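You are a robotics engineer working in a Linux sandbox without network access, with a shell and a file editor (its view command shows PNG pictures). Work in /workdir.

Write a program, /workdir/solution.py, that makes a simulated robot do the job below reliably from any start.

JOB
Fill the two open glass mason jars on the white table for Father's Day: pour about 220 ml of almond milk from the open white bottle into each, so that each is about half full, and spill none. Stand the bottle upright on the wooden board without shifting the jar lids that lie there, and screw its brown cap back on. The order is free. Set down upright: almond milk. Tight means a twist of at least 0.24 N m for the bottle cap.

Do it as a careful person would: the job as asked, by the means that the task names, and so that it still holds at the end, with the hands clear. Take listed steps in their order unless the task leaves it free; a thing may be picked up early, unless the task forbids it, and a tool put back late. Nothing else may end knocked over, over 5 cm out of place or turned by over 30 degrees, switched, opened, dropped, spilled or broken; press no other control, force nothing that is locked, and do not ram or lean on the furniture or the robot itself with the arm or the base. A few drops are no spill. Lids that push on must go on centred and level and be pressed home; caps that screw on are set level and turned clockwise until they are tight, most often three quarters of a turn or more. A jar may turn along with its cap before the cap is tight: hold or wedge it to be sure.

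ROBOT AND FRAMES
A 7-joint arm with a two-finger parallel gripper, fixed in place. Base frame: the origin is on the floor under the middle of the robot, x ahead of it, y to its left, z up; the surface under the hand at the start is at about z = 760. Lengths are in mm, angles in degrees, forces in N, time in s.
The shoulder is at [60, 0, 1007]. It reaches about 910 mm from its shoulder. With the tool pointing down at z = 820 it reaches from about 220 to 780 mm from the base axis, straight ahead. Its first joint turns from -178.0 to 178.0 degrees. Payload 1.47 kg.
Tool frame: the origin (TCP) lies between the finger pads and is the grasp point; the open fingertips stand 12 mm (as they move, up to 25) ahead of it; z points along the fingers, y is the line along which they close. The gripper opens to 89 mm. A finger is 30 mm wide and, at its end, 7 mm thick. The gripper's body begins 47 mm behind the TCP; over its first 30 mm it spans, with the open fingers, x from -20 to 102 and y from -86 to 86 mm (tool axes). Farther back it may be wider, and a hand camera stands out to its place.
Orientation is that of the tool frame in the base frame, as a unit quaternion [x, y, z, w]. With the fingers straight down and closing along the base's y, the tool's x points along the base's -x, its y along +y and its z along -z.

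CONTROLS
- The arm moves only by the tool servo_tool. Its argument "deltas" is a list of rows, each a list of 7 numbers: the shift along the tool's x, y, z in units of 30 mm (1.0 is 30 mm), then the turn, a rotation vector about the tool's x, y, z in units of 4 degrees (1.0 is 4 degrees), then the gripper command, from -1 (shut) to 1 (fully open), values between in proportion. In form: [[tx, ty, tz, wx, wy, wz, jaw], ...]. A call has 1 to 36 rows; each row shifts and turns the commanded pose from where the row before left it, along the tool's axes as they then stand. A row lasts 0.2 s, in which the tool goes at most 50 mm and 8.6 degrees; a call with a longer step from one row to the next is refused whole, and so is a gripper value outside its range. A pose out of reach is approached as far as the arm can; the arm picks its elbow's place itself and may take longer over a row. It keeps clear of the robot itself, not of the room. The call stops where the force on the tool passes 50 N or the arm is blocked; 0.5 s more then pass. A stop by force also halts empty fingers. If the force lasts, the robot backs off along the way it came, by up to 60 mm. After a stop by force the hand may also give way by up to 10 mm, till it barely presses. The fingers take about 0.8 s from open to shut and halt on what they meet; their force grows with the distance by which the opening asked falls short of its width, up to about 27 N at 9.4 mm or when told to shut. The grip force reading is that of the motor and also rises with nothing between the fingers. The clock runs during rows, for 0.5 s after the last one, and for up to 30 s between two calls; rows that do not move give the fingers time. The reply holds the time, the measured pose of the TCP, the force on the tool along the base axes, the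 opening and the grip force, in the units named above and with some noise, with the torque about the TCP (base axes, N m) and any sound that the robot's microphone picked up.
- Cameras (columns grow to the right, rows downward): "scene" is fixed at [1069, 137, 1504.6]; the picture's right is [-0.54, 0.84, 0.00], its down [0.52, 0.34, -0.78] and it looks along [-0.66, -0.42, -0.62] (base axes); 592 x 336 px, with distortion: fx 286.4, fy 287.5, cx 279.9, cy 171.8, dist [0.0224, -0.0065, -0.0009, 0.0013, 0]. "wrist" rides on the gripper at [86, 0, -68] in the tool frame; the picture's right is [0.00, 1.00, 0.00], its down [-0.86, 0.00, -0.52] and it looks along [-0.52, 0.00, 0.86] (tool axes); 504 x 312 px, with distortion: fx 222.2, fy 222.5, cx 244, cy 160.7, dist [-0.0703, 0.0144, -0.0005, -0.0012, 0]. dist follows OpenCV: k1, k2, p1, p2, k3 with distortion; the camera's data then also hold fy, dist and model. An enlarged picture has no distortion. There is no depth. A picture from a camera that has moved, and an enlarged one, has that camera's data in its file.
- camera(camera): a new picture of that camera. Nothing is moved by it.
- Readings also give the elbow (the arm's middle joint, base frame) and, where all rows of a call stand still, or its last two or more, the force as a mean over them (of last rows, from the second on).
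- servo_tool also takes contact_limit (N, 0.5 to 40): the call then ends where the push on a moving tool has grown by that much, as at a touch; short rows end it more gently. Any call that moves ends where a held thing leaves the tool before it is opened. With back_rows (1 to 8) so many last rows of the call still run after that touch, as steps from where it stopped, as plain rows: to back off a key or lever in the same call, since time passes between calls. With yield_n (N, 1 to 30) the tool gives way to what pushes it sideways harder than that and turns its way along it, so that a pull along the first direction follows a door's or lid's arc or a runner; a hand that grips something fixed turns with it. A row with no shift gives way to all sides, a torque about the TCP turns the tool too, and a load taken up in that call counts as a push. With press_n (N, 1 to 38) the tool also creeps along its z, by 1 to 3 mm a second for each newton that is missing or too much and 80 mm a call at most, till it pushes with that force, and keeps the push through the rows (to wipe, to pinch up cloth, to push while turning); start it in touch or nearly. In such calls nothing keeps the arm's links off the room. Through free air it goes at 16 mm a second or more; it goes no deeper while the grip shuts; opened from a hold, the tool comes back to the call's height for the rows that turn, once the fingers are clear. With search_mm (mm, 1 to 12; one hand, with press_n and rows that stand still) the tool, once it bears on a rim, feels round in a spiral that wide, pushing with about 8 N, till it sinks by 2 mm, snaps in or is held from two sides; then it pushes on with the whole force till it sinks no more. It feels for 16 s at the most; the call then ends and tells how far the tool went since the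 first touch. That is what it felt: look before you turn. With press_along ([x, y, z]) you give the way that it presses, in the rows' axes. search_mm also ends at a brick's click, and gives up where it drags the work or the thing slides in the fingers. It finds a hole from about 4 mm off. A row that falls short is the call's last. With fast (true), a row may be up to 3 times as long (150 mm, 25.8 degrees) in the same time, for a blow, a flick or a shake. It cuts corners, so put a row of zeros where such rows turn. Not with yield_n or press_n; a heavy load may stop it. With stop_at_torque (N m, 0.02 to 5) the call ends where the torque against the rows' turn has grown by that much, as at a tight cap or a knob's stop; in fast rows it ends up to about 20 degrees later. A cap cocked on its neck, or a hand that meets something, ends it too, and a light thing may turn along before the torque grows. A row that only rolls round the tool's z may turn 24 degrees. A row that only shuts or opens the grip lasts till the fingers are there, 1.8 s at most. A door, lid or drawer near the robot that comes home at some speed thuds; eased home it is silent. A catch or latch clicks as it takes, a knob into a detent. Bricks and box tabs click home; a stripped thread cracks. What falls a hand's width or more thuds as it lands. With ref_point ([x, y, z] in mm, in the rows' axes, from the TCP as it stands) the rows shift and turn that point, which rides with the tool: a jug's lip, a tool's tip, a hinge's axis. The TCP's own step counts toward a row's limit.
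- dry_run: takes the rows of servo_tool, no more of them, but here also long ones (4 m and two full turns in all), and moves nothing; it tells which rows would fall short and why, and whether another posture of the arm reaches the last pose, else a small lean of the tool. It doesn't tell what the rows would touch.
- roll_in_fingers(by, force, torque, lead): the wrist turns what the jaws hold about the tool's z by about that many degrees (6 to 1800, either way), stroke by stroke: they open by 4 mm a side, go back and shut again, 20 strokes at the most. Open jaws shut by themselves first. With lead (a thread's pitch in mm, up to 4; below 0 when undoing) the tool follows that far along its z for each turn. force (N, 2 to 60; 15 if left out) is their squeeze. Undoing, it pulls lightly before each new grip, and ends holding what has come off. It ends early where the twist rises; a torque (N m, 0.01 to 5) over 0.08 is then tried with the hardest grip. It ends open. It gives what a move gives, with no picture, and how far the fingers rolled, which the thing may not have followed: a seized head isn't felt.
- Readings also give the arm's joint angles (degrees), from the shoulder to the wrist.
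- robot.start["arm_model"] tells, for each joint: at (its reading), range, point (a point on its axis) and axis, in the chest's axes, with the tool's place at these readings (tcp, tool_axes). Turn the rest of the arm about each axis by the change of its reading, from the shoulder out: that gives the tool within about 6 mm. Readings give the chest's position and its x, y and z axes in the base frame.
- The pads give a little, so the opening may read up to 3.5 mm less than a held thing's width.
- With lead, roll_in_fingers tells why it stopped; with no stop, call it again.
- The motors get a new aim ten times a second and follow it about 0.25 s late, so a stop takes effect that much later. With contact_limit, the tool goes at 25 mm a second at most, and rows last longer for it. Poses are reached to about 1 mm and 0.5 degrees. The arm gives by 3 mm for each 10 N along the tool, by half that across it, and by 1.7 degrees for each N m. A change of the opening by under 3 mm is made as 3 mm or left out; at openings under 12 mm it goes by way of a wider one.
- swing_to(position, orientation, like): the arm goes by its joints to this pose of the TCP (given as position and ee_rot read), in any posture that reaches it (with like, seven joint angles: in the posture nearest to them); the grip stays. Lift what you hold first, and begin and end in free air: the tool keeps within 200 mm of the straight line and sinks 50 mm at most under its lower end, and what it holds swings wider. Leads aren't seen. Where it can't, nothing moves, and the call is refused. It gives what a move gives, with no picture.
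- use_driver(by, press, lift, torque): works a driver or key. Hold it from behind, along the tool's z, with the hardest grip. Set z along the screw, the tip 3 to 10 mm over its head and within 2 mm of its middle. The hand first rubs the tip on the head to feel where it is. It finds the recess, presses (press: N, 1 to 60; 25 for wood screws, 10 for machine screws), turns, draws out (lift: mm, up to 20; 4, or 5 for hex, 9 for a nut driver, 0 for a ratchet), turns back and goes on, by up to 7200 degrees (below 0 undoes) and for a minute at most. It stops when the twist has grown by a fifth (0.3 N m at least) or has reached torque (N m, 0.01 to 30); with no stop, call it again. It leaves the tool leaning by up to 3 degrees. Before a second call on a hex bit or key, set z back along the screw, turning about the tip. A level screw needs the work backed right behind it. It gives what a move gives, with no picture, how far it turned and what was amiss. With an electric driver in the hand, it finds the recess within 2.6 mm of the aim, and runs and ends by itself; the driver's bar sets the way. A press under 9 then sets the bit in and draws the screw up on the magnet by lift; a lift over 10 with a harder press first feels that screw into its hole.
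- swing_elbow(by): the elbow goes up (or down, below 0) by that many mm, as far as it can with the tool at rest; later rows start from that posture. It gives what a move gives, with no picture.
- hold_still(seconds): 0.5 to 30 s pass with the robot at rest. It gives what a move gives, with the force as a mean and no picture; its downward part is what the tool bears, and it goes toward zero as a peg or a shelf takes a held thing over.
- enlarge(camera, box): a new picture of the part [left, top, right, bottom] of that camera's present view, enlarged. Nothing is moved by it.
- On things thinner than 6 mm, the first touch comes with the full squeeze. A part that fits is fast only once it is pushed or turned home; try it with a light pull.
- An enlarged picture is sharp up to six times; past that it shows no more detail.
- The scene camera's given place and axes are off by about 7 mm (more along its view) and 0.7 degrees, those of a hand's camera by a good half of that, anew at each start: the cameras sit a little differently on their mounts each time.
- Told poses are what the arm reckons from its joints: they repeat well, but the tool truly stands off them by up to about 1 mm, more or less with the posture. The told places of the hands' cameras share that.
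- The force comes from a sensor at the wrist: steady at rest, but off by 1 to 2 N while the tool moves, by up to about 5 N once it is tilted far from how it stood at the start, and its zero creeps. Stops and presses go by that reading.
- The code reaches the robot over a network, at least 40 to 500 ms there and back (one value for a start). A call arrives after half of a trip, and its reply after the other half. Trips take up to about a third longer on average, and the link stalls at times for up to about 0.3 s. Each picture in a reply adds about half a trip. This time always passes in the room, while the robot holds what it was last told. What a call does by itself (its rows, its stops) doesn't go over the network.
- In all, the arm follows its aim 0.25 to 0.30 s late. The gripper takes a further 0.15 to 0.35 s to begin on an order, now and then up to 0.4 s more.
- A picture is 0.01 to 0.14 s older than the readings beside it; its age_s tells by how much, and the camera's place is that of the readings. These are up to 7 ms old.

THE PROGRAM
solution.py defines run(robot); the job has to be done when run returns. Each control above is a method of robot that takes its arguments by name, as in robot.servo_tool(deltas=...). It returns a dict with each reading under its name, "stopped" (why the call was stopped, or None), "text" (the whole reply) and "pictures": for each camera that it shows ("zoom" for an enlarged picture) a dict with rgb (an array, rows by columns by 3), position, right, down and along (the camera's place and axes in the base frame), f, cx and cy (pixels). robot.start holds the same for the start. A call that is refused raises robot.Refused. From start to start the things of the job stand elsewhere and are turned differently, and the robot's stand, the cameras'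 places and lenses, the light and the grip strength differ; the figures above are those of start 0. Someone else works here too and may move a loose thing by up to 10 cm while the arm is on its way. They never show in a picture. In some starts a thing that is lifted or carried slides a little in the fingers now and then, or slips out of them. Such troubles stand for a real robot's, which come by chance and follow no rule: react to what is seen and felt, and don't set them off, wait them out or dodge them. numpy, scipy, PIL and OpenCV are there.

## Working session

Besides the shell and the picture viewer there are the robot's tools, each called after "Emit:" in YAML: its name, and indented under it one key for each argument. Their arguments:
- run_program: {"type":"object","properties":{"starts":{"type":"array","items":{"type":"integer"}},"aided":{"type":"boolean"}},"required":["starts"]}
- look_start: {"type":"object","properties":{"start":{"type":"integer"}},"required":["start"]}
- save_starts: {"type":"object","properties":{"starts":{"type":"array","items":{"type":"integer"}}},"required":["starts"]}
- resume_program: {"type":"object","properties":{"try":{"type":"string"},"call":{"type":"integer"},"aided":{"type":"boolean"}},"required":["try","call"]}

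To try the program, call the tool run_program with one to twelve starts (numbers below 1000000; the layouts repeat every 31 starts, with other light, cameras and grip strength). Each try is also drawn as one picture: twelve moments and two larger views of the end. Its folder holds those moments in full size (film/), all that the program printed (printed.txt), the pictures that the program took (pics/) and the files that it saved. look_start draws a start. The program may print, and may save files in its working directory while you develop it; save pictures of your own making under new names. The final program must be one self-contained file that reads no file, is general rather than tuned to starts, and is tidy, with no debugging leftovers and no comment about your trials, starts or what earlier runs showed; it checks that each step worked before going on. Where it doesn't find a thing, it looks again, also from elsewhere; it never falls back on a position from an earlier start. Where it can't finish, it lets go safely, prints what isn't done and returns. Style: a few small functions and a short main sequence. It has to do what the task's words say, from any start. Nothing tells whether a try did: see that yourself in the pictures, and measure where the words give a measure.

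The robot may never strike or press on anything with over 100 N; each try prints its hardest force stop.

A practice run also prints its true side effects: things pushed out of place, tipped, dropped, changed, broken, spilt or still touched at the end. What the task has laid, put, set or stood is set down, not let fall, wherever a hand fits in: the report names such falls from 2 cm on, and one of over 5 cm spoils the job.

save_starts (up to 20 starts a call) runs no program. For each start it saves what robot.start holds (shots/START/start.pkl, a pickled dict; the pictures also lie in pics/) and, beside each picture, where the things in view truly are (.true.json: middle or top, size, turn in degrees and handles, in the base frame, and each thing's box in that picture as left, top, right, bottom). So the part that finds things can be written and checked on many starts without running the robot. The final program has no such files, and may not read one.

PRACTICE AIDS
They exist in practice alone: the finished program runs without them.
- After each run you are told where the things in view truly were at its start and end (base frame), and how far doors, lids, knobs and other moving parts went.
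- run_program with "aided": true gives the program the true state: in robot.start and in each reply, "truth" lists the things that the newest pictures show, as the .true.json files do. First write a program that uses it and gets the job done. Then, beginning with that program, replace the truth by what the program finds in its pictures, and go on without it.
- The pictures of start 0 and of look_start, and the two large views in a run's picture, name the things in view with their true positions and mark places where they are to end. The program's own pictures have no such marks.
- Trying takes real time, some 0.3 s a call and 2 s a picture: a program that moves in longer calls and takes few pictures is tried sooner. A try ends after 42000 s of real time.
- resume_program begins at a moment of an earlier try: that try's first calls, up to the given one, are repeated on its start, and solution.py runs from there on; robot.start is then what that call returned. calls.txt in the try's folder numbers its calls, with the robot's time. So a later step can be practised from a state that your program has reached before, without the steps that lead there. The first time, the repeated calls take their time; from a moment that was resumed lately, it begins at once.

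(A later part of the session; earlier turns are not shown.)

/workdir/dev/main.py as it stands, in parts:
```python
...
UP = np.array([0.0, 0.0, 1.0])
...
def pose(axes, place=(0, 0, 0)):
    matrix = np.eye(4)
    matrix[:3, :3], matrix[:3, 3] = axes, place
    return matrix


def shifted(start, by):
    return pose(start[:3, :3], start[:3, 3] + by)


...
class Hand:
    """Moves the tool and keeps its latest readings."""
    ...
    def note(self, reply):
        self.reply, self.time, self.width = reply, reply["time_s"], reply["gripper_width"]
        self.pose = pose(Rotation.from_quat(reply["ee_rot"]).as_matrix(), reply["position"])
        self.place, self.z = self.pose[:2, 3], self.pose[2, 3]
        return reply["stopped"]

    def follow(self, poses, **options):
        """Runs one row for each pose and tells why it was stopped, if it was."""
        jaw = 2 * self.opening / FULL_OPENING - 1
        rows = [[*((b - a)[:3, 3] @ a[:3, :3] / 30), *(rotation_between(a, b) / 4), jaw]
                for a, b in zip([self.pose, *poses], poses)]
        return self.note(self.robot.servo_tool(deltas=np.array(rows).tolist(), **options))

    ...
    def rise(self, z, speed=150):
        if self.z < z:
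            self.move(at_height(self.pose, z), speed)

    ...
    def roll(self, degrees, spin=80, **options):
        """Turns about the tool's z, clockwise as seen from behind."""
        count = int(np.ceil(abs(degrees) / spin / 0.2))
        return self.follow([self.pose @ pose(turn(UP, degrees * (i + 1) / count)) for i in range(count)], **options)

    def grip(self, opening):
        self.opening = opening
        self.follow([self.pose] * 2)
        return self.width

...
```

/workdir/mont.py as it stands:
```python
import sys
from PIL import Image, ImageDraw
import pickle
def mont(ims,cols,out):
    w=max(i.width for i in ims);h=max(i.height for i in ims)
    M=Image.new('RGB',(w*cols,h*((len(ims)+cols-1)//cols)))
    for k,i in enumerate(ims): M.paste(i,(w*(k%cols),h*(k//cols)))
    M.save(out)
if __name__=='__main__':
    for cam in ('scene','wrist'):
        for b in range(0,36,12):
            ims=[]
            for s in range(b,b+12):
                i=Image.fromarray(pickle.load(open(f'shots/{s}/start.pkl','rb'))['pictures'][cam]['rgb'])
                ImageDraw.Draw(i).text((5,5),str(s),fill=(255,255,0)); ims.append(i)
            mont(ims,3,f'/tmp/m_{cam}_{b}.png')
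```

```bash
cd /workdir && sed -n 640,1000p dev/main.py; echo ------; cat dev/probe.py; cat pm.py
```

```text
        return min(ease(arm, [*poses, watch_pose(jar, jars, slant)], others), 45) - 2 * lift - abs(slant - 70) / 20
    return max(SLANTS, key=merit)


def stream(hand, poses, flow, full_load, amount):
    """Tips the bottle briskly into a steady stream, keeps that up and tips it back when the amount is out."""
    def tip(start, end, wait=0):
        steps = np.linspace(start, end, int(abs(end - start) / 3.5) + 2)[1:]
        if hand.follow([hand.pose] * wait + [poses(tilt) for tilt in steps]):
            raise Trouble(f"the pour was stopped ({hand.reply['stopped']})")
        flow.tilted(hand.time - 0.23 - 0.2 * len(steps), hand.time - 0.23, end)
        return end

    before = hand.time
    hand.load()
    delay = max(hand.time - before - 1.0, 0)
    tilt = flow.tilt_for(0) - 10
    flow.tilted(hand.time - 0.1, hand.time, tilt)
    deadline, readings = hand.time + 45, 2
    while hand.time < deadline:
        left, speed = amount - flow.mean(flow.poured), flow.mean(flow.speed(tilt))
        if left < speed * (2.4 + 2 * delay):
            break
        if speed < 13 and readings >= 2 and tilt < TILTS[-1] - 5:
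            tilt, readings = tip(tilt, max(flow.tilt_for(np.clip(left + 20, 60, 105)), tilt + 0.7)), 0
        loss = full_load - hand.load()
        flow.weighed(hand.time - 0.35, loss)
        readings += 1
    wait = np.clip((left / max(0.85 * speed, 1) - 0.75 - delay) / 0.2, 0, 15)
    tip(tilt, tilt - 17, round(wait))
    flow.run_to(hand.time)


# The steps of the job

class Job:
    def __init__(self, robot):
        self.hand = Hand(robot)
        self.eye = Eye(self.hand)
        self.jars, self.bottle, self.cap, self.held = [], None, None, None
        self.tare = 0.0

    def look_round(self):
        self.eye.survey()
        self.jars = self.eye.search(JAR, 2)
        self.cap, = self.eye.search(CAP, others=self.jars)
        self.bottle, = self.eye.search(OPEN_BOTTLE, others=[*self.jars, self.cap])

    def take_bottle(self, kind):
        """Comes down over the bottle's neck, checking its place on the way, and lifts it by its body."""
        hand = self.hand
        for _ in range(4):
            slant, room = best_slant(hand.arm, self.bottle, TABLE, self.jars)
            if room < 3:
                raise Trouble("there is no room for the hand at the bottle")
            hand.travel(withdrawn(at_height(grasp_pose(self.bottle, TABLE, slant), kind.top + 15)))
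            if kind is OPEN_BOTTLE:
                self.tare = hand.weigh(4)
            for z in (kind.top - 15, TABLE + BOTTLE_GRASP):
                seen = self.eye.close_look(kind, self.bottle)
                if seen is None or hand.feel(at_height(grasp_pose(seen, TABLE, slant), z), speed=25, limit=6):
                    break
                self.bottle = seen
            else:
                if 70 < hand.grip(0) < 87:
                    self.held = kind
                    hand.rise(CARRY_Z, speed=100)
                    return
                hand.grip(FULL_OPENING)
            hand.rise(HOVER_Z, speed=60)
            self.bottle = self.eye.search_again(kind, self.bottle, self.jars)
        raise Trouble("the bottle could not be gripped")

    def face_jar(self, index, onset):
        """Brings the bottle near the jar and makes sure where that stands. Gives the slant to pour with."""
        for attempt in range(5):
            jar, other = self.jars[index], self.jars[1 - index]
            slant = pour_slant(self.hand.arm, jar, self.jars, onset)
            watch = watch_pose(jar, self.jars, slant)
            self.hand.move(shifted(watch, -25 * attempt * watch[:3, 2] + 15 * attempt * UP), speed=150, spin=25)
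            load = self.hand.weigh()
            seen = self.eye.find(JAR, jar, [other])
            if seen is not None and distance(seen, jar) < 8:
                return slant, load
            if seen is not None:
                self.jars[index] = seen
        raise Trouble("the jar is not to be seen")

    def fill_jar(self, index):
        hand, left = self.hand, PORTION
        volume = (hand.weigh(4) - self.tare - EMPTY_WEIGHT) / MILK_WEIGHT
        for _ in range(3):
            flow = Flow(volume, hand.time)
            onset = flow.tilt_for(0)
            slant, full_load = self.face_jar(index, onset)
            watch = hand.pose

            def poses(tilt):
                return pour_pose(self.jars[index], self.jars, slant, tilt)

            hand.move(at_height(poses(50), CARRY_Z), speed=120)
            hand.move(at_height(poses(onset - 10), CARRY_Z), spin=15)
            hand.move(poses(onset - 10), speed=80)
            stream(hand, poses, flow, full_load, left)
            hand.rise(CARRY_Z, speed=80)
            hand.move(watch, speed=120, spin=20)
            poured = (flow.mean(flow.poured) + (full_load - hand.weigh()) / MILK_WEIGHT) / 2
            volume, left = volume - poured, left - poured
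            if left < 18:
                return
        raise Trouble(f"a jar is {left:.0f} ml short")

    def set_bottle(self, place, floor):
        """Lowers the bottle until it stands, lets go and draws back."""
        hand = self.hand
        slant, room = best_slant(hand.arm, place, floor, self.jars)
        if room < 3:
            raise Trouble("there is no room to set the bottle down")
        grasp = grasp_pose(place, floor, slant)
        hand.move(at_height(grasp, CARRY_Z + 20), speed=150, spin=25)
        hand.move(shifted(grasp, 35 * UP), speed=100)
        if not hand.feel(shifted(grasp, -15 * UP)):
            raise Trouble("the bottle found nothing to stand on")
        hand.grip(FULL_OPENING)
        self.held, self.bottle = None, place
        hand.move(withdrawn(hand.pose), speed=40)
        hand.rise(CARRY_Z + 20)

    def park_bottle(self):
        for spot in self.eye.table_spots(self.cap, self.jars):
            if best_slant(self.hand.arm, spot, TABLE, self.jars)[1] > 25:
                return self.set_bottle(spot, TABLE)
        raise Trouble("there is no free place on the table")

    def take_cap(self):
        """Pinches the cap from two sides, which centres it under the tool, and lifts it."""
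        hand, z = self.hand, TABLE + CAP_GRASP
        columns = np.vstack([jar_columns(self.jars), [*self.bottle, TABLE + BOTTLE_HEIGHT, 43]])
        for _ in range(5):
            wrist = max(range(-160, 71, 15), key=lambda w: min(40, ease(
                hand.arm, [down_pose(self.cap, z, w + more) for more in (0, 45, 90)], columns)) - w / 100)
            hand.travel(down_pose(self.cap, HOVER_Z, wrist))
            if not self.reach_cap(wrist):
                continue
            hand.move(down_pose(self.cap, z + 20, wrist + 90))
            hand.grip(62)
            if not hand.feel(down_pose(self.cap, z, wrist + 90), speed=15, limit=5) and 40 < hand.grip(0) < 49:
                centre = hand.place
                hand.grip(62)
                hand.roll(-90)
                hand.move(down_pose(centre, z, wrist))
                if 40 < hand.grip(0) < 49:
                    self.held = CAP
                    hand.rise(HOVER_Z)
                    return
            hand.grip(FULL_OPENING)
        raise Trouble("the cap could not be gripped")

    def reach_cap(self, wrist):
        """Measures the cap twice while sinking toward it. False if it has been moved."""
        for z in (TABLE + 100, TABLE + 60):
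            expected, self.cap = self.cap, self.eye.find(CAP, self.cap)
            if self.cap is None or distance(self.cap, expected) > 12:
                self.hand.rise(HOVER_Z)
                if self.cap is None:
                    self.cap = self.eye.search_again(CAP, expected, [self.bottle])
                return False
            self.hand.move(down_pose(self.cap, z, wrist))
        return True

    def find_mouth(self):
        """Looks at the mouth from two opposite sides, so that the camera's errors cancel."""
        for _ in range(3):
            seen = []
            for wrist in (20, -160):
                above = down_pose(self.bottle, HOVER_Z, wrist)
                self.hand.roll(wrist - self.hand.reply["joint angles"][6] + 0.1)
                self.hand.move(shifted(above, -25 * above[:3, 0]))
                seen.append(self.eye.find(OPEN_BOTTLE, self.bottle, self.jars))
            found = [place for place in seen if place is not None]
            expected, self.bottle = self.bottle, found[-1] if found else self.bottle
            if len(found) == 2 and distance(*found) < 8 and distance(self.bottle, expected) < 20:
                self.bottle = np.mean(found, axis=0)
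                return
        raise Trouble("the bottle's mouth is not to be seen")

    def seat_cap(self):
        """Sets the cap over the neck. It fits too closely to be aimed in, so it is leant,
        hooked round the neck with its low edge and then levelled."""
        hand = self.hand

        def cap_pose(lean, ahead, depth):
            level = down_pose(self.bottle, rim - CAP_GRASP - depth, -160)
            axes = level[:3, :3] @ turn([0, 1, 0], lean)
            low_edge = level[:3, 3] + (ahead - CAP_BORE) * level[:3, 0]
            return pose(axes, low_edge - axes @ [-CAP_BORE, 0, CAP_GRASP])

        for _ in range(4):
            self.find_mouth()
            rim = TABLE + BOTTLE_HEIGHT + CAP_GRASP
            hand.move(cap_pose(0, 0, -12), speed=80)
            if hand.feel(cap_pose(0, 0, 17)) and hand.z > rim - 7:
                rim = hand.z
                hand.move(cap_pose(0, 0, -7), speed=20)
                hand.move(cap_pose(14, -5, -6), speed=40)
                hand.follow([cap_pose(14, -5, depth) for depth in np.linspace(-5, 3.5, 6)]
                            + [cap_pose(14, ahead, 4.5) for ahead in np.linspace(-4, 4, 8)]
                            + [cap_pose(lean, 4, 4.5) for lean in np.linspace(13, 0, 13)]
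                            + [cap_pose(0, ahead, 5.5) for ahead in (3, 2, 1, 0.5)], contact_limit=4)
                if not hand.reply["stopped"]:
                    hand.feel(cap_pose(0, 0.5, 17))
            if hand.reply["stopped"] and 7 < rim - hand.z < 16:
                return
            hand.move(shifted(hand.pose, 20 * UP), speed=25)
            hand.rise(HOVER_Z)
        raise Trouble("the cap does not go onto the neck")

    def run_cap_down(self):
        hand = self.hand
        hand.follow([hand.pose] * 4, press_n=10)
        hand.roll(315, spin=50, press_n=10, stop_at_torque=TIGHT_TWIST)
        hand.move(shifted(hand.pose, 4 * UP), speed=15)
        hand.grip(62)
        self.held, self.bottle = None, hand.place
        hand.rise(hand.z + 30, speed=50)

    def tighten_cap(self):
        """Turns the cap with the fingertips pressed on its top, so that the table's friction holds the bottle."""
        hand = self.hand
        for _ in range(4):
            hand.grip(FULL_OPENING)
            hand.rise(HOVER_Z)
            hand.roll(-160 - hand.reply["joint angles"][6])
            seen = self.eye.find(CAPPED_BOTTLE, self.bottle, self.jars)
            if seen is None:
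                raise Trouble("the cap is not to be seen on the bottle")
            self.bottle = seen
            above = down_pose(self.bottle, TABLE + CAPPED_HEIGHT + 36, -160)
            hand.move(above, speed=80)
            hand.grip(26)
            if not hand.feel(shifted(above, -17 * UP)):
                continue
            hand.follow([hand.pose] * 12, press_n=38)
            stopped = hand.roll(50, spin=15, press_n=38, stop_at_torque=TIGHT_TWIST)
            twist = hand.reply["moment"][2]
            hand.move(shifted(hand.pose, 35 * UP), speed=20)
            if (stopped and twist > 0.2) or twist > 0.3:
                hand.grip(FULL_OPENING)
                return
        raise Trouble("the cap does not get tight")

    def stand_bottle_on_board(self):
        spot = self.eye.board_spot()
        self.take_bottle(CAPPED_BOTTLE)
        self.set_bottle(spot, BOARD)


def run(robot):
    job = Job(robot)
    job.look_round()
    job.take_bottle(OPEN_BOTTLE)
    job.fill_jar(0)
    job.fill_jar(1)
    job.park_bottle()
    job.take_cap()
    job.seat_cap()
    job.run_cap_down()
    job.tighten_cap()
    job.stand_bottle_on_board()
------


# ---- development probe
import functools, traceback
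np.set_printoptions(precision=1,suppress=True,linewidth=200)
LOG=open('log.txt','w')
def log(*a): print(*a,file=LOG,flush=True)
R=[None]
def things():
    r=R[0].camera(camera='scene'); return r.get('truth')
def short(t): return [(o['name'][-6:],o['centre'],o['yaw'],o['tilt']) for o in t if 'milk' in o['name'] or o['name'] in('bottle cap','mason jar')] if t else ''
def wrap(cls,name,after):
    f=getattr(cls,name)
    def g(self,*a,**k):
        out=f(self,*a,**k); after(self,out,*a,**k); return out
    setattr(cls,name,g)
def step(name):
    def after(job,out,*a,**k):
        h=job.hand; t=things() if 'truth' in R[0].start else None; log('==',name,h.time,h.pose[:3,3],'w',h.width,'bottle',job.bottle,'cap',job.cap,'jars',job.jars,'\n   T',short(t))
        if t and job.held is not None:
            for o in t:
                if ('milk' in o['name'] and job.held is not CAP) or (o['name']=='bottle cap' and job.held is CAP): log('   inhand',(o['centre']-h.pose[:3,3])@h.pose[:3,:3],o['tilt'],round(np.degrees(np.arccos(min(1,abs(h.pose[2,2 if job.held is CAP else 0])))),1))
    wrap(Job,name,after)
for n in 'look_round take_bottle face_jar fill_jar set_bottle take_cap find_mouth seat_cap run_cap_down tighten_cap'.split(): step(n)
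_note=Hand.note
def note(self,reply):
    out=_note(self,reply); heard=[l for l in reply['text'].split('\n') if l.startswith('heard')]
    if out or heard: log('   stop',self.time,self.pose[:3,3],reply['force'],reply['moment'],self.width,(out or '')[:110],heard)
    return out
Hand.note=note
_peak=peak
def peak(score,grid):
    p,s=_peak(score,grid); log('     peak',grid_step(grid).round(1),p,round(float(s),2)); return p,s
wrap(Eye,'close_look',lambda e,out,kind,guess: log('   look',kind.name,kind.top,guess,'->',out,'from',e.hand.pose[:3,3]))
wrap(Eye,'calibrate',lambda e,out,p: log('mount',e.mount,'white',e.white))
wrap(Hand,'weigh',lambda h,out,*a: log('   weigh',h.time,round(out,3)))
wrap(Hand,'roll',lambda h,out,*a,**k: log('   roll',a,k,h.time,h.pose[:3,3],h.reply['force'],h.reply['moment'],h.width) if k else 0)
wrap(Flow,'tilted',lambda f,out,s,e,t: log('   TILT %.2f %.2f %.2f'%(s,e,t)))
wrap(Flow,'weighed',lambda f,out,t,loss: log('   LOSS %.2f %.3f  poured %.0f speed %.1f'%(t,loss,f.mean(f.poured),f.mean(f.speed(f.tilts[-1][1])))))
_stream=stream
def stream(hand,poses,flow,full,amount):
    v0=flow.volume.mean(); log('   lip',(hand.pose@[122,19,0,1])[:3],'joints',hand.reply['joint angles']); _stream(hand,poses,flow,full,amount)
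    log('   FLOW v0 %.0f -> %.0f rate %.1f power %.2f scale %.3f poured %.0f misfit %.1f'%(v0,flow.mean(flow.volume),flow.mean(flow.rate),flow.mean(flow.power),flow.mean(flow.scale),flow.mean(flow.poured),flow.total_misfit().min()))
_slant=pour_slant
def pour_slant(*a):
    s=_slant(*a); log('   slant',s); return s
_run=run
def run(robot):
    R[0]=robot
    try: _run(robot)
    except Exception as e: log(traceback.format_exc()); print('FAILED',repr(e)[:200])
    if 'truth' in robot.start: log('END',short(things()))
import sys,glob
from mont import mont
from PIL import Image,ImageDraw
ims=[]
for a in sys.argv[2:]:
    r,n=a.split(':'); f=glob.glob(f'/workdir/runs/{r}/pics/{int(n):03d}_*.png')[0]; i=Image.open(f).convert('RGB'); i.thumbnail((400,330)); ImageDraw.Draw(i).text((3,3),a,fill=(255,255,0)); ims.append(i)
mont(ims,int(sys.argv[1]),'/tmp/a.png')
```

```bash
cd /workdir && ls runs/019_start0 runs/019_start1 && grep -v -e peak -e TILT -e LOSS runs/019_start0/log.txt | sed 's/jars \[array.*//' | sed -n '/== set_bottle/,$p' | cut -c1-260 | head -50; echo; grep -v -e peak -e TILT -e LOSS runs/019_start1/log.txt | sed 's/jars \[array.*//' | sed -n '/== set_bottle/,$p' | cut -c1-260 | head -60
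```

```text
runs/019_start0:
calls.txt
film
film.png
log.txt
pics
printed.txt
solution.py

runs/019_start1:
calls.txt
film
film.png
log.txt
pics
printed.txt
solution.py
== set_bottle 263.6 [ 241.  -411.9 1044.8] w 88.8 bottle [ 286.7 -400.2] cap [  86.1 -440.5] 
   T [('bottle', [287.0, -400.0, 871.0], 67.0, 0), ('on jar', [334.0, -551.0, 821.0], -38.0, 0), ('on jar', [483.0, -440.0, 821.0], -173.0, 0), ('le cap', [85.0, -438.0, 768.0], -135.0, 0)]
   look cap 777.0 [  86.1 -440.5] -> [  84.1 -440.1] from [  85.8 -440.  1074.3]
   look cap 777.0 [  84.1 -440.1] -> [  84.4 -438.4] from [  83.4 -441.4  860.5]
== take_cap 295.9 [  83.6 -438.2 1075.1] w 44.7 bottle [ 286.7 -400.2] cap [  84.4 -438.4] 
   T [('bottle', [287.0, -400.0, 871.0], 67.0, 0), ('on jar', [334.0, -551.0, 821.0], -38.0, 0), ('on jar', [483.0, -440.0, 821.0], -173.0, 0), ('le cap', [83.0, -438.0, 1058.0], -135.0, 0)]
   inhand [-0.1 -0.6 17.1] 0 0.1
   stop 297.6 [  83.8 -438.  1075.1] [-0.6, -0.1, -0.3] [0.02, -0.09, -0.01] 20.4 stopped in row 6: the held thing left the tool; the commanded pose is now the measured one ['heard: thud']
   stop 301.0 [ 282.7 -375.  1074.8] [-0.2, 0.3, -0.4] [-0.04, -0.05, -0.01] 0.0  ['heard: thud']
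   look bottle 982.0 [ 286.7 -400.2] -> [ 287.4 -400.6] from [ 282.7 -375.  1074.8]
   look bottle 982.0 [ 286.7 -400.2] -> [ 286.5 -401.5] from [ 291.  -425.5 1074.8]
== find_mouth 305.4 [ 291.  -425.5 1074.8] w 0.0 bottle [ 287.  -401.1] cap [  84.4 -438.4] 
   T [('bottle', [287.0, -400.0, 871.0], 67.0, 0), ('on jar', [334.0, -551.0, 821.0], -38.0, 0), ('on jar', [483.0, -440.0, 821.0], -173.0, 0)]
   stop 310.6 [ 287.6 -400.7 1006.7] [0.0, 0.0, 0.1] [0.01, -0.02, -0.01] 0.0 stopped in row 11: the force on the tool changed by as much as was asked; the commanded pose now lies on the r []
   stop 315.8 [ 289.5 -412.1 1009.2] [0.5, 0.1, 2.6] [0.06, 0.05, 0.0] 0.0 stopped in row 9: the force on the tool changed by as much as was asked; the commanded pose now lies on the ro []
   look bottle 982.0 [ 287.  -401.1] -> [ 287.7 -400.8] from [ 283.4 -376.3 1075.3]
   look bottle 982.0 [ 287.  -401.1] -> [ 286.2 -401.6] from [ 290.7 -426.2 1075.5]
== find_mouth 328.2 [ 290.7 -426.2 1075.5] w 0.0 bottle [ 287.  -401.2] cap [  84.4 -438.4] 
   T [('bottle', [287.0, -400.0, 871.0], 67.0, 0), ('on jar', [334.0, -551.0, 821.0], -38.0, 0), ('on jar', [483.0, -440.0, 821.0], -173.0, 0)]
   stop 333.4 [ 286.8 -401.8 1006.9] [-0.2, -0.1, 0.5] [0.02, -0.02, -0.01] 0.0 stopped in row 11: the force on the tool changed by as much as was asked; the commanded pose now lies on the r []
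   stop 338.6 [ 288.6 -413.4 1008.8] [0.0, -0.1, 1.4] [0.05, 0.06, -0.01] 0.0 stopped in row 9: the force on the tool changed by as much as was asked; the commanded pose now lies on the ro []
   look bottle 982.0 [ 287.  -401.2] -> [ 287.5 -400.4] from [ 283.3 -375.6 1075.1]
   look bottle 982.0 [ 287.  -401.2] -> [ 286.2 -401.4] from [ 290.3 -426.9 1075.3]
== find_mouth 351.3 [ 290.3 -426.9 1075.3] w 0.0 bottle [ 286.8 -400.9] cap [  84.4 -438.4] 
   T [('bottle', [287.0, -400.0, 871.0], 67.0, 0), ('on jar', [334.0, -551.0, 821.0], -38.0, 0), ('on jar', [483.0, -440.0, 821.0], -173.0, 0)]
   stop 356.3 [ 287.3 -400.3 1007. ] [-0.2, 0.1, 0.1] [0.03, 0.0, -0.01] 0.0 stopped in row 11: the force on the tool changed by as much as was asked; the commanded pose now lies on the r []
   stop 361.3 [ 289.3 -412.6 1009.4] [-0.1, 0.1, 2.6] [0.03, 0.08, 0.0] 0.0 stopped in row 8: the force on the tool changed by as much as was asked; the commanded pose now lies on the ro []
   look bottle 982.0 [ 286.8 -400.9] -> [ 287.6 -400.8] from [ 282.8 -376.7 1074.5]
   look bottle 982.0 [ 286.8 -400.9] -> [ 286.6 -401.2] from [ 290.8 -426.2 1075.4]
== find_mouth 373.8 [ 290.8 -426.2 1075.4] w 0.0 bottle [ 287.1 -401. ] cap [  84.4 -438.4] 
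   T [('bottle', [287.0, -400.0, 871.0], 67.0, 0), ('on jar', [334.0, -551.0, 821.0], -38.0, 0), ('on jar', [483.0, -440.0, 821.0], -173.0, 0)]
   stop 378.7 [ 287.5 -400.8 1006.7] [-0.2, 0.2, 0.4] [0.0, -0.02, 0.0] 0.0 stopped in row 10: the force on the tool changed by as much as was asked; the commanded pose now lies on the r []
   stop 383.9 [ 289.1 -412.7 1009.3] [0.2, 0.2, 2.4] [0.05, 0.1, 0.01] 0.0 stopped in row 8: the force on the tool changed by as much as was asked; the commanded pose now lies on the ro []
Traceback (most recent call last):
  File "solution.py", line 958, in run
    try: _run(robot)
         ~~~~^^^^^^^
  File "solution.py", line 905, in run
    job.seat_cap()
    ~~~~~~~~~~~~^^
  File "solution.py", line 923, in g
    out=f(self,*a,**k); after(self,out,*a,**k); return out
  File "solution.py", line 855, in seat_cap
    raise Trouble("the cap does not go onto the neck")
<run_path>.Trouble: the cap does not go onto the neck

END [('bottle', [287.0, -400.0, 871.0], 67.0, 0), ('on jar', [334.0, -551.0, 821.0], -38.0, 0), ('on jar', [483.0, -440.0, 821.0], -173.0, 0)]

== set_bottle 269.0 [ 370.3  358.6 1044.9] w 88.8 bottle [326.7 374.8] cap [ 319.2 -251.8] 
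   T [('bottle', [329.0, 374.0, 871.0], 50.0, 0), ('on jar', [448.0, -158.0, 821.0], -100.0, 0), ('on jar', [454.0, 8.0, 821.0], 7.0, 0)]
   look cap 777.0 [ 319.2 -251.8] -> [ 321.1 -249.6] from [ 319.4 -252.7 1075.8]
   look cap 777.0 [ 321.1 -249.6] -> [ 321.6 -251.3] from [ 321.2 -250.1  860.1]
== take_cap 305.1 [ 320.  -251.  1074.8] w 44.4 bottle [326.7 374.8] cap [ 321.6 -251.3] 
   T [('bottle', [329.0, 374.0, 871.0], 50.0, 0), ('on jar', [448.0, -158.0, 821.0], -100.0, 0), ('on jar', [454.0, 8.0, 821.0], 7.0, 0), ('le cap', [320.0, -251.0, 1065.0], -93.0, 0)]
   inhand [-0.  -0.   9.8] 0 0.2
   look bottle 982.0 [326.7 374.8] -> [328.8 375.6] from [ 309.1  360.7 1074.2]
   look bottle 982.0 [326.7 374.8] -> [330.5 374. ] from [ 347.   389.5 1075.4]
== find_mouth 315.9 [ 347.   389.5 1075.4] w 44.4 bottle [329.7 374.8] cap [ 321.6 -251.3] 
   T [('bottle', [329.0, 374.0, 871.0], 50.0, 0), ('on jar', [448.0, -158.0, 821.0], -100.0, 0), ('on jar', [454.0, 8.0, 821.0], 7.0, 0), ('le cap', [346.0, 388.0, 1073.0], -145.0, 0)]
   inhand [ 1.7 -0.7  2.4] 0 0.1
   stop 323.3 [329.9 374.  992.7] [-0.4, 0.4, 0.3] [-0.04, -0.09, 0.02] 44.4 stopped in row 20: the force on the tool changed by as much as was asked; the commanded pose now lies on the r []
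== seat_cap 323.3 [329.9 374.  992.7] w 44.4 bottle [329.7 374.8] cap [ 321.6 -251.3] 
   T [('bottle', [329.0, 374.0, 871.0], 50.0, 0), ('on jar', [448.0, -158.0, 821.0], -100.0, 0), ('on jar', [454.0, 8.0, 821.0], 7.0, 0), ('le cap', [329.0, 373.0, 991.0], -146.0, 0)]
   inhand [ 1.3 -0.3  1.7] 0 0.5
   roll (315,) {'spin': 50, 'press_n': 10, 'stop_at_torque': 0.33} 331.8 [329.7 375.6 980.6] [-1.5, -0.7, 9.3] [-0.04, -0.1, 0.04] 44.4
== run_cap_down 336.8 [ 328.9  374.1 1008.4] w 62.0 bottle [329.5 374.1] cap [ 321.6 -251.3] 
   T [('bottle', [329.0, 374.0, 871.0], -136.0, 0), ('on jar', [448.0, -158.0, 821.0], -100.0, 0), ('on jar', [454.0, 8.0, 821.0], 7.0, 0), ('le cap', [329.0, 374.0, 979.0], -101.0, 0)]
   look bottle 986.0 [329.5 374.1] -> [330.2 373.8] from [ 328.5  374.2 1075. ]
   stop 351.3 [ 330.9  373.6 1012.1] [-0.5, 0.0, 0.3] [-0.03, -0.09, 0.01] 25.6 stopped in row 10: the force on the tool changed by as much as was asked; the commanded pose now lies on the r []
   roll (50,) {'spin': 15, 'press_n': 38, 'stop_at_torque': 0.33} 359.6 [ 333.7  377.2 1011.3] [-4.0, -5.0, 38.0] [-0.07, 0.21, 0.02] 27.6
   stop 362.3 [ 330.6  374.3 1014.8] [-0.5, 0.2, -0.8] [-0.06, -0.07, 0.0] 20.4 stopped in row 12: the held thing left the tool; the commanded pose is now the measured one []
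Traceback (most recent call last):
  File "solution.py", line 958, in run
    try: _run(robot)
         ~~~~^^^^^^^
  File "solution.py", line 907, in run
    job.tighten_cap()
    ~~~~~~~~~~~~~~~^^
  File "solution.py", line 923, in g
    out=f(self,*a,**k); after(self,out,*a,**k); return out
  File "solution.py", line 885, in tighten_cap
    hand.move(shifted(hand.pose, 35 * UP), speed=20)
    ~~~~~~~~~^^^^^^^^^^^^^^^^^^^^^^^^^^^^^^^^^^^^^^^
  File "solution.py", line 167, in move
    raise Trouble(f"a move was stopped ({self.reply['stopped']})")
<run_path>.Trouble: a move was stopped (stopped in row 12: the held thing left the tool; the commanded pose is now the measured one)

END [('bottle', [329.0, 375.0, 871.0], -136.0, 0), ('on jar', [448.0, -158.0, 821.0], -100.0, 0), ('on jar', [454.0, 8.0, 821.0], 7.0, 0), ('le cap', [329.0, 375.0, 978.0], -150.0, 0)]
```

```bash
cd /workdir && tail -n 75 runs/019_start0/calls.txt | cut -c1-200 | head -60; echo; tail -n 50 runs/019_start1/calls.txt | cut -c1-200
```

```text
217 280.1 s servo_tool
218 281.7 s servo_tool
219 283.5 s servo_tool
220 285.6 s servo_tool
221 287.0 s servo_tool
222 288.8 s servo_tool
223 289.8 s servo_tool
224 292.1 s servo_tool
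225 295.9 s servo_tool
226 295.9 s camera
227 297.6 s servo_tool
228 301.0 s servo_tool
229 301.0 s camera
230 301.1 s enlarge
231 304.2 s servo_tool
232 305.4 s servo_tool
233 305.5 s camera
234 305.6 s enlarge
235 305.7 s camera
236 307.8 s servo_tool
237 310.6 s servo_tool
238 312.0 s servo_tool
239 313.4 s servo_tool
240 315.8 s servo_tool
241 317.9 s servo_tool
242 319.4 s servo_tool
243 322.4 s servo_tool
244 323.8 s servo_tool
245 323.8 s camera
246 323.9 s enlarge
247 327.0 s servo_tool
248 328.2 s servo_tool
249 328.3 s camera
250 328.4 s enlarge
251 328.5 s camera
252 330.5 s servo_tool
253 333.4 s servo_tool
254 334.8 s servo_tool
255 336.2 s servo_tool
256 338.6 s servo_tool
257 340.8 s servo_tool
258 342.2 s servo_tool
259 345.2 s servo_tool
260 346.8 s servo_tool
261 346.9 s camera
262 347.0 s enlarge
263 350.1 s servo_tool
264 351.3 s servo_tool
265 351.3 s camera
266 351.4 s enlarge
267 351.5 s camera
268 353.6 s servo_tool
269 356.3 s servo_tool
270 357.7 s servo_tool
271 359.2 s servo_tool
272 361.3 s servo_tool
273 363.5 s servo_tool
274 364.9 s servo_tool
275 367.7 s servo_tool
276 369.5 s servo_tool

208 270.1 s servo_tool
209 272.1 s servo_tool
210 276.8 s swing_to
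211 279.8 s servo_tool
212 279.9 s camera
213 280.0 s enlarge
214 282.7 s servo_tool
215 282.7 s camera
216 282.8 s enlarge
217 284.1 s servo_tool
218 289.0 s servo_tool
219 290.6 s servo_tool
220 292.4 s servo_tool
221 294.6 s servo_tool
222 296.2 s servo_tool
223 298.0 s servo_tool
224 299.0 s servo_tool
225 301.2 s servo_tool
226 305.1 s servo_tool
227 305.2 s camera
228 306.3 s servo_tool
229 311.7 s servo_tool
230 311.8 s camera
231 311.9 s enlarge
232 314.7 s servo_tool
233 315.9 s servo_tool
234 316.0 s camera
235 316.1 s enlarge
236 316.2 s camera
237 318.3 s servo_tool
238 323.3 s servo_tool
239 323.4 s camera
240 324.8 s servo_tool
241 331.8 s servo_tool
242 333.3 s servo_tool
243 334.9 s servo_tool
244 336.8 s servo_tool
245 336.9 s camera
246 338.6 s servo_tool
247 340.3 s servo_tool
248 344.9 s servo_tool
249 345.0 s camera
250 345.1 s enlarge
251 347.0 s servo_tool
252 348.8 s servo_tool
253 351.3 s servo_tool
254 354.9 s servo_tool
255 359.6 s servo_tool
256 362.3 s servo_tool
257 362.4 s camera
```

```bash
cd /workdir && for s in 0 1; do grep -e '^==' -e inhand runs/019_start$s/log.txt | cut -c1-70; done; ls runs/019_start1/pics | tr '\n' ' '; python3 pm.py 3 019_start1:230 019_start1:233 019_start1:215 019_start1:249 019_start1:250 019_start1:239
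```

```text
== look_round 59.5 [ 148.6 -550.8 1090.3] w 88.8 bottle [ 154.2 -589.9
== take_bottle 88.3 [ 153.3 -589.8 1024.3] w 79.5 bottle [ 155.7 -589.
   inhand [10.7 -1.1  2.6] 0 0.0
== face_jar 115.1 [ 320.8 -381.4 1024. ] w 79.5 bottle [ 155.7 -589.6]
   inhand [ 8.3 -0.8  2.3] 50 49.8
== fill_jar 165.8 [ 320.3 -382.2 1024.1] w 79.5 bottle [ 155.7 -589.6]
   inhand [ 8.5 -0.6  2.6] 50 50.1
== face_jar 190.8 [ 195.9 -446.5 1025.2] w 79.5 bottle [ 155.7 -589.6]
   inhand [ 8.8 -0.2  1.7] 50 50.2
== fill_jar 242.3 [ 195.7 -446.5 1025.3] w 79.5 bottle [ 155.7 -589.6]
   inhand [ 8.7 -0.1  1.9] 50 50.3
== set_bottle 263.6 [ 241.  -411.9 1044.8] w 88.8 bottle [ 286.7 -400.
== take_cap 295.9 [  83.6 -438.2 1075.1] w 44.7 bottle [ 286.7 -400.2]
   inhand [-0.1 -0.6 17.1] 0 0.1
== find_mouth 305.4 [ 291.  -425.5 1074.8] w 0.0 bottle [ 287.  -401.1
== find_mouth 328.2 [ 290.7 -426.2 1075.5] w 0.0 bottle [ 287.  -401.2
== find_mouth 351.3 [ 290.3 -426.9 1075.3] w 0.0 bottle [ 286.8 -400.9
== find_mouth 373.8 [ 290.8 -426.2 1075.4] w 0.0 bottle [ 287.1 -401. 
== look_round 60.4 [ 415.3 -269.1 1090.5] w 88.8 bottle [ 447.1 -292.2
== take_bottle 89.2 [ 447.6 -293.1 1025. ] w 80.4 bottle [ 447.7 -290.
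   inhand [11.  -0.4  2.1] 0 0.2
== face_jar 115.8 [ 298.8  -72.8 1024.9] w 80.4 bottle [ 447.7 -290.4]
   inhand [ 7.7 -0.1  2.1] 50 49.7
== fill_jar 165.8 [ 298.2  -73.8 1024.6] w 79.6 bottle [ 447.7 -290.4]
   inhand [ 7.8 -0.5 -1.2] 50 49.6
== face_jar 190.8 [ 274.7 -170.4 1024.8] w 79.6 bottle [ 447.7 -290.4]
   inhand [ 7.6 -0.4 -1. ] 50 49.9
== fill_jar 242.5 [ 274.1 -169.5 1024. ] w 79.6 bottle [ 447.7 -290.4]
   inhand [ 7.8 -0.  -0.4] 50 50.2
== set_bottle 269.0 [ 370.3  358.6 1044.9] w 88.8 bottle [326.7 374.8]
== take_cap 305.1 [ 320.  -251.  1074.8] w 44.4 bottle [326.7 374.8] c
   inhand [-0.  -0.   9.8] 0 0.2
== find_mouth 315.9 [ 347.   389.5 1075.4] w 44.4 bottle [329.7 374.8]
   inhand [ 1.7 -0.7  2.4] 0 0.1
== seat_cap 323.3 [329.9 374.  992.7] w 44.4 bottle [329.7 374.8] cap 
   inhand [ 1.3 -0.3  1.7] 0 0.5
== run_cap_down 336.8 [ 328.9  374.1 1008.4] w 62.0 bottle [329.5 374.
000_scene.json 000_scene.png 000_wrist.json 000_wrist.png 005_wrist.json 005_wrist.png 007_wrist.json 007_wrist.png 010_wrist.json 010_wrist.png 012_wrist.json 012_wrist.png 014_wrist.json 014_wrist.png 017_wrist.json 017_wrist.png 019_wrist.json 019_wrist.png 021_wrist.json 021_wrist.png 024_wrist.json 024_wrist.png 026_wrist.json 026_wrist.png 028_wrist.json 028_wrist.png 031_wrist.json 031_wrist.png 033_wrist.json 033_wrist.png 035_wrist.json 035_wrist.png 038_wrist.json 038_wrist.png 039_zoom.json 039_zoom.png 041_wrist.json 041_wrist.png 042_zoom.json 042_zoom.png 045_wrist.json 045_wrist.png 046_zoom.json 046_zoom.png 048_wrist.json 048_wrist.png 049_zoom.json 049_zoom.png 050_scene.json 050_scene.png 064_wrist.json 064_wrist.png 065_zoom.json 065_zoom.png 068_wrist.json 068_wrist.png 069_zoom.json 069_zoom.png 075_scene.json 075_scene.png 105_wrist.json 105_wrist.png 106_zoom.json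 106_zoom.png 107_scene.json 107_scene.png 152_scene.json 152_scene.png 180_wrist.json 180_wrist.png 181_zoom.json 181_zoom.png 182_scene.json 182_scene.png 227_scene.json 227_scene.png 236_scene.json 236_scene.png 241_wrist.json 241_wrist.png 242_zoom.json 242_zoom.png 244_wrist.json 244_wrist.png 245_zoom.json 245_zoom.png 258_scene.json 258_scene.png 261_wrist.json 261_wrist.png 262_zoom.json 262_zoom.png 265_wrist.json 265_wrist.png 266_zoom.json 266_zoom.png 267_scene.json 267_scene.png 270_scene.json 270_scene.png 276_scene.json 276_scene.png 280_wrist.json 280_wrist.png 281_zoom.json 281_zoom.png 289_scene.json 289_scene.png Traceback (most recent call last):
  File "/workdir/pm.py", line 6, in <module>
    r,n=a.split(':'); f=glob.glob(f'/workdir/runs/{r}/pics/{int(n):03d}_*.png')[0]; i=Image.open(f).convert('RGB'); i.thumbnail((400,330)); ImageDraw.Draw(i).text((3,3),a,fill=(255,255,0)); ims.append(i)
                        ~~~~~~~~~~~~~~~~~~~~~~~~~~~~~~~~~~~~~~~~~~~~~~~~~~~~~~~^^^
IndexError: list index out of range
```

View /tmp/a.png

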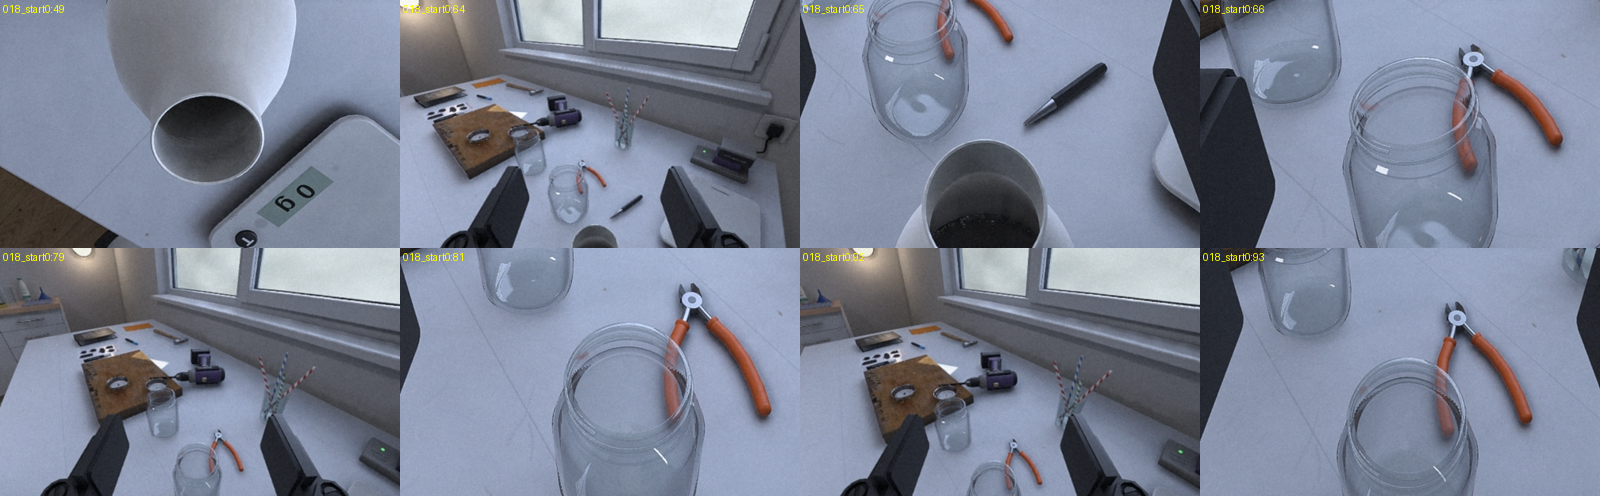

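```bash
cd /workdir && python3 pm.py 4 019_start1:261 019_start1:265 019_start1:244 019_start1:280 019_start1:281 019_start1:105 019_start1:180 019_start1:68
```

```text
(no output)
```

View /tmp/a.png

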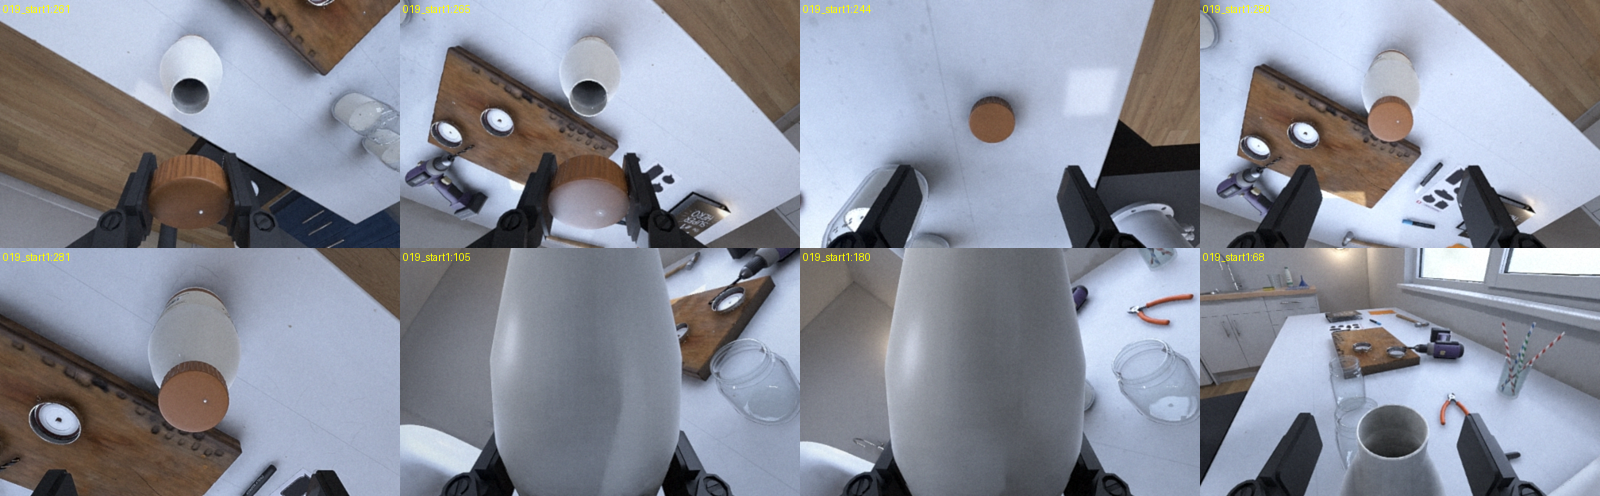

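```bash
cd /workdir && cat > dev/x1.py <<'EOF'

np.set_printoptions(precision=2,suppress=True,linewidth=200)
def run(robot):
    hand=Hand.__new__(Hand); hand.robot=robot; hand.opening=26; hand.note(robot.start)
    def show(n):
        t=robot.camera(camera='scene')['truth']
        print(n,hand.time,hand.pose[:3,3],hand.reply['force'],hand.reply['moment'],hand.width,(hand.reply['stopped'] or '')[:50],[(o['centre'],o['yaw'],o['tilt']) for o in t if 'milk' in o['name'] or o['name']=='bottle cap'])
    touch=hand.pose; show('touch')
    for force in (12,25,38,38):
        hand.follow([hand.pose]*6,press_n=force); show(f'press {force}')
        side=np.r_[hand.reply['force'][:2],0]
        hand.follow([shifted(hand.pose,0.3*side)]*3,press_n=force); show('  eased')
    for i in range(3):
        st=hand.roll(90,spin=25,press_n=38,stop_at_torque=0.28); show('roll')
        if st: break
    hand.follow([shifted(hand.pose,UP*k) for k in range(2,30,2)]); show('lift')
    hand.grip(89); hand.rise(1075); show('end')
EOF
cat dev/main.py dev/x1.py > solution.py
```

```text
(no output)
```

Emit:
resume_program:
  try: "019_start1"
  call: 253
  aided: true

```text
start 1: the program ran to its end; ended at 374 s after 24 calls; force stops 0; side effects: none; picture: runs/020_start1/film.png
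truly, at the start (base frame, mm): original almond milk bottle middle [448.0, -292.0, 871.0], turned -50.0 degrees; mason jar middle [448.0, -158.0, 821.0], turned -100.0 degrees; mason jar middle [454.0, 8.0, 821.0], turned 7.0 degrees; backing board top [590.0, 390.0, 793.0], turned -90.0 degrees
truly, at the end (base frame, mm): original almond milk bottle middle [331.0, 376.0, 871.0], turned -165.0 degrees; mason jar middle [448.0, -158.0, 821.0], turned -100.0 degrees; mason jar middle [454.0, 8.0, 821.0], turned 7.0 degrees; backing board top [590.0, 390.0, 793.0], turned -90.0 degrees; bottle cap middle [331.0, 376.0, 978.0], turned -164.0 degrees; screw band middle [550.0, 275.0, 801.0], turned -29.0 degrees; drilled jar lid middle [550.0, 275.0, 796.0], turned -29.0 degrees; pine backing board middle [591.0, 340.0, 776.0], turned -90.0 degrees; chalk marker middle [532.0, 631.0, 768.0], turned -86.0 degrees
truly, parts that move: drill chuck turns from 0 (shut) to 360 (open) degrees: -0 at the start, -0 to -0 on the way, -0 at the end; drill speed switch slides from 0 (shut) to 9 (open) mm: 0 at the start, 0 to 0 on the way, 0 at the end; clippers handle turns from 0 (shut) to 20 (open) degrees: 20 at the start, 20 to 20 on the way, 20 at the end
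touch 349.4 [ 330.   374.2 1012.1] [-0.7, 0.1, 0.5] [-0.06, -0.05, 0.01] 25.6 stopped in row 9: the force on the tool changed by [([330.0, 376.0, 871.0], -166.0, 0), ([330.0, 376.0, 979.0], -100.0, 0)]
press 12 351.4 [ 330.5  374.7 1012. ] [-2.1, -1.5, 11.9] [-0.2, 0.03, 0.01] 25.6  [([330.0, 376.0, 871.0], -166.0, 0), ([330.0, 376.0, 979.0], -100.0, 0)]
  eased 352.7 [ 330.3  374.5 1011.9] [-2.1, -1.6, 12.1] [-0.2, 0.02, 0.01] 25.6  [([330.0, 376.0, 871.0], -166.0, 0), ([330.0, 376.0, 979.0], -100.0, 0)]
press 25 354.6 [ 330.6  374.9 1011.7] [-4.2, -3.3, 24.4] [-0.33, 0.14, 0.0] 26.8  [([330.0, 376.0, 871.0], -166.0, 0), ([330.0, 376.0, 979.0], -100.0, 0)]
  eased 355.9 [ 329.8  374.2 1011.4] [-3.0, -2.9, 23.9] [-0.33, 0.12, 0.01] 26.4  [([330.0, 376.0, 871.0], -166.0, 0), ([330.0, 376.0, 978.0], -100.0, 0)]
press 38 358.7 [ 330.2  375.  1011.5] [-5.5, -6.0, 38.0] [-0.57, 0.26, 0.02] 26.4  [([330.0, 376.0, 871.0], -166.0, 0), ([330.0, 376.0, 979.0], -100.0, 0)]
  eased 360.9 [ 329.6  374.3 1011.5] [-2.3, -3.1, 37.1] [-0.46, 0.2, 0.03] 25.2  [([330.0, 376.0, 871.0], -166.0, 0), ([330.0, 376.0, 978.0], -100.0, 0)]
press 38 362.9 [ 329.7  374.2 1011.5] [-2.0, -2.3, 37.8] [-0.42, 0.23, 0.02] 25.6  [([330.0, 376.0, 871.0], -166.0, 0), ([330.0, 376.0, 978.0], -100.0, 0)]
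  eased 364.2 [ 329.7  374.2 1011.5] [-2.1, -2.2, 37.8] [-0.42, 0.22, 0.01] 25.6  [([330.0, 376.0, 871.0], -166.0, 0), ([330.0, 376.0, 978.0], -100.0, 0)]
roll 367.7 [ 328.7  374.6 1011.8] [-0.2, 1.2, 2.1] [-0.09, -0.03, -0.01] 26.4 stopped in row 15: the held thing left the tool; t [([330.0, 375.0, 872.0], -165.0, 1), ([329.0, 373.0, 978.0], -164.0, 1)]
lift 371.2 [ 327.3  373.6 1038.5] [-0.5, 0.4, -0.6] [-0.07, -0.07, 0.0] 26.0  [([331.0, 376.0, 871.0], -165.0, 0), ([331.0, 376.0, 978.0], -164.0, 0)]
end 374.4 [ 327.4  374.  1075.3] [-0.5, 0.7, -0.6] [-0.12, -0.07, 0.0] 88.8  [([331.0, 376.0, 871.0], -165.0, 0), ([331.0, 376.0, 978.0], -164.0, 0)]
```

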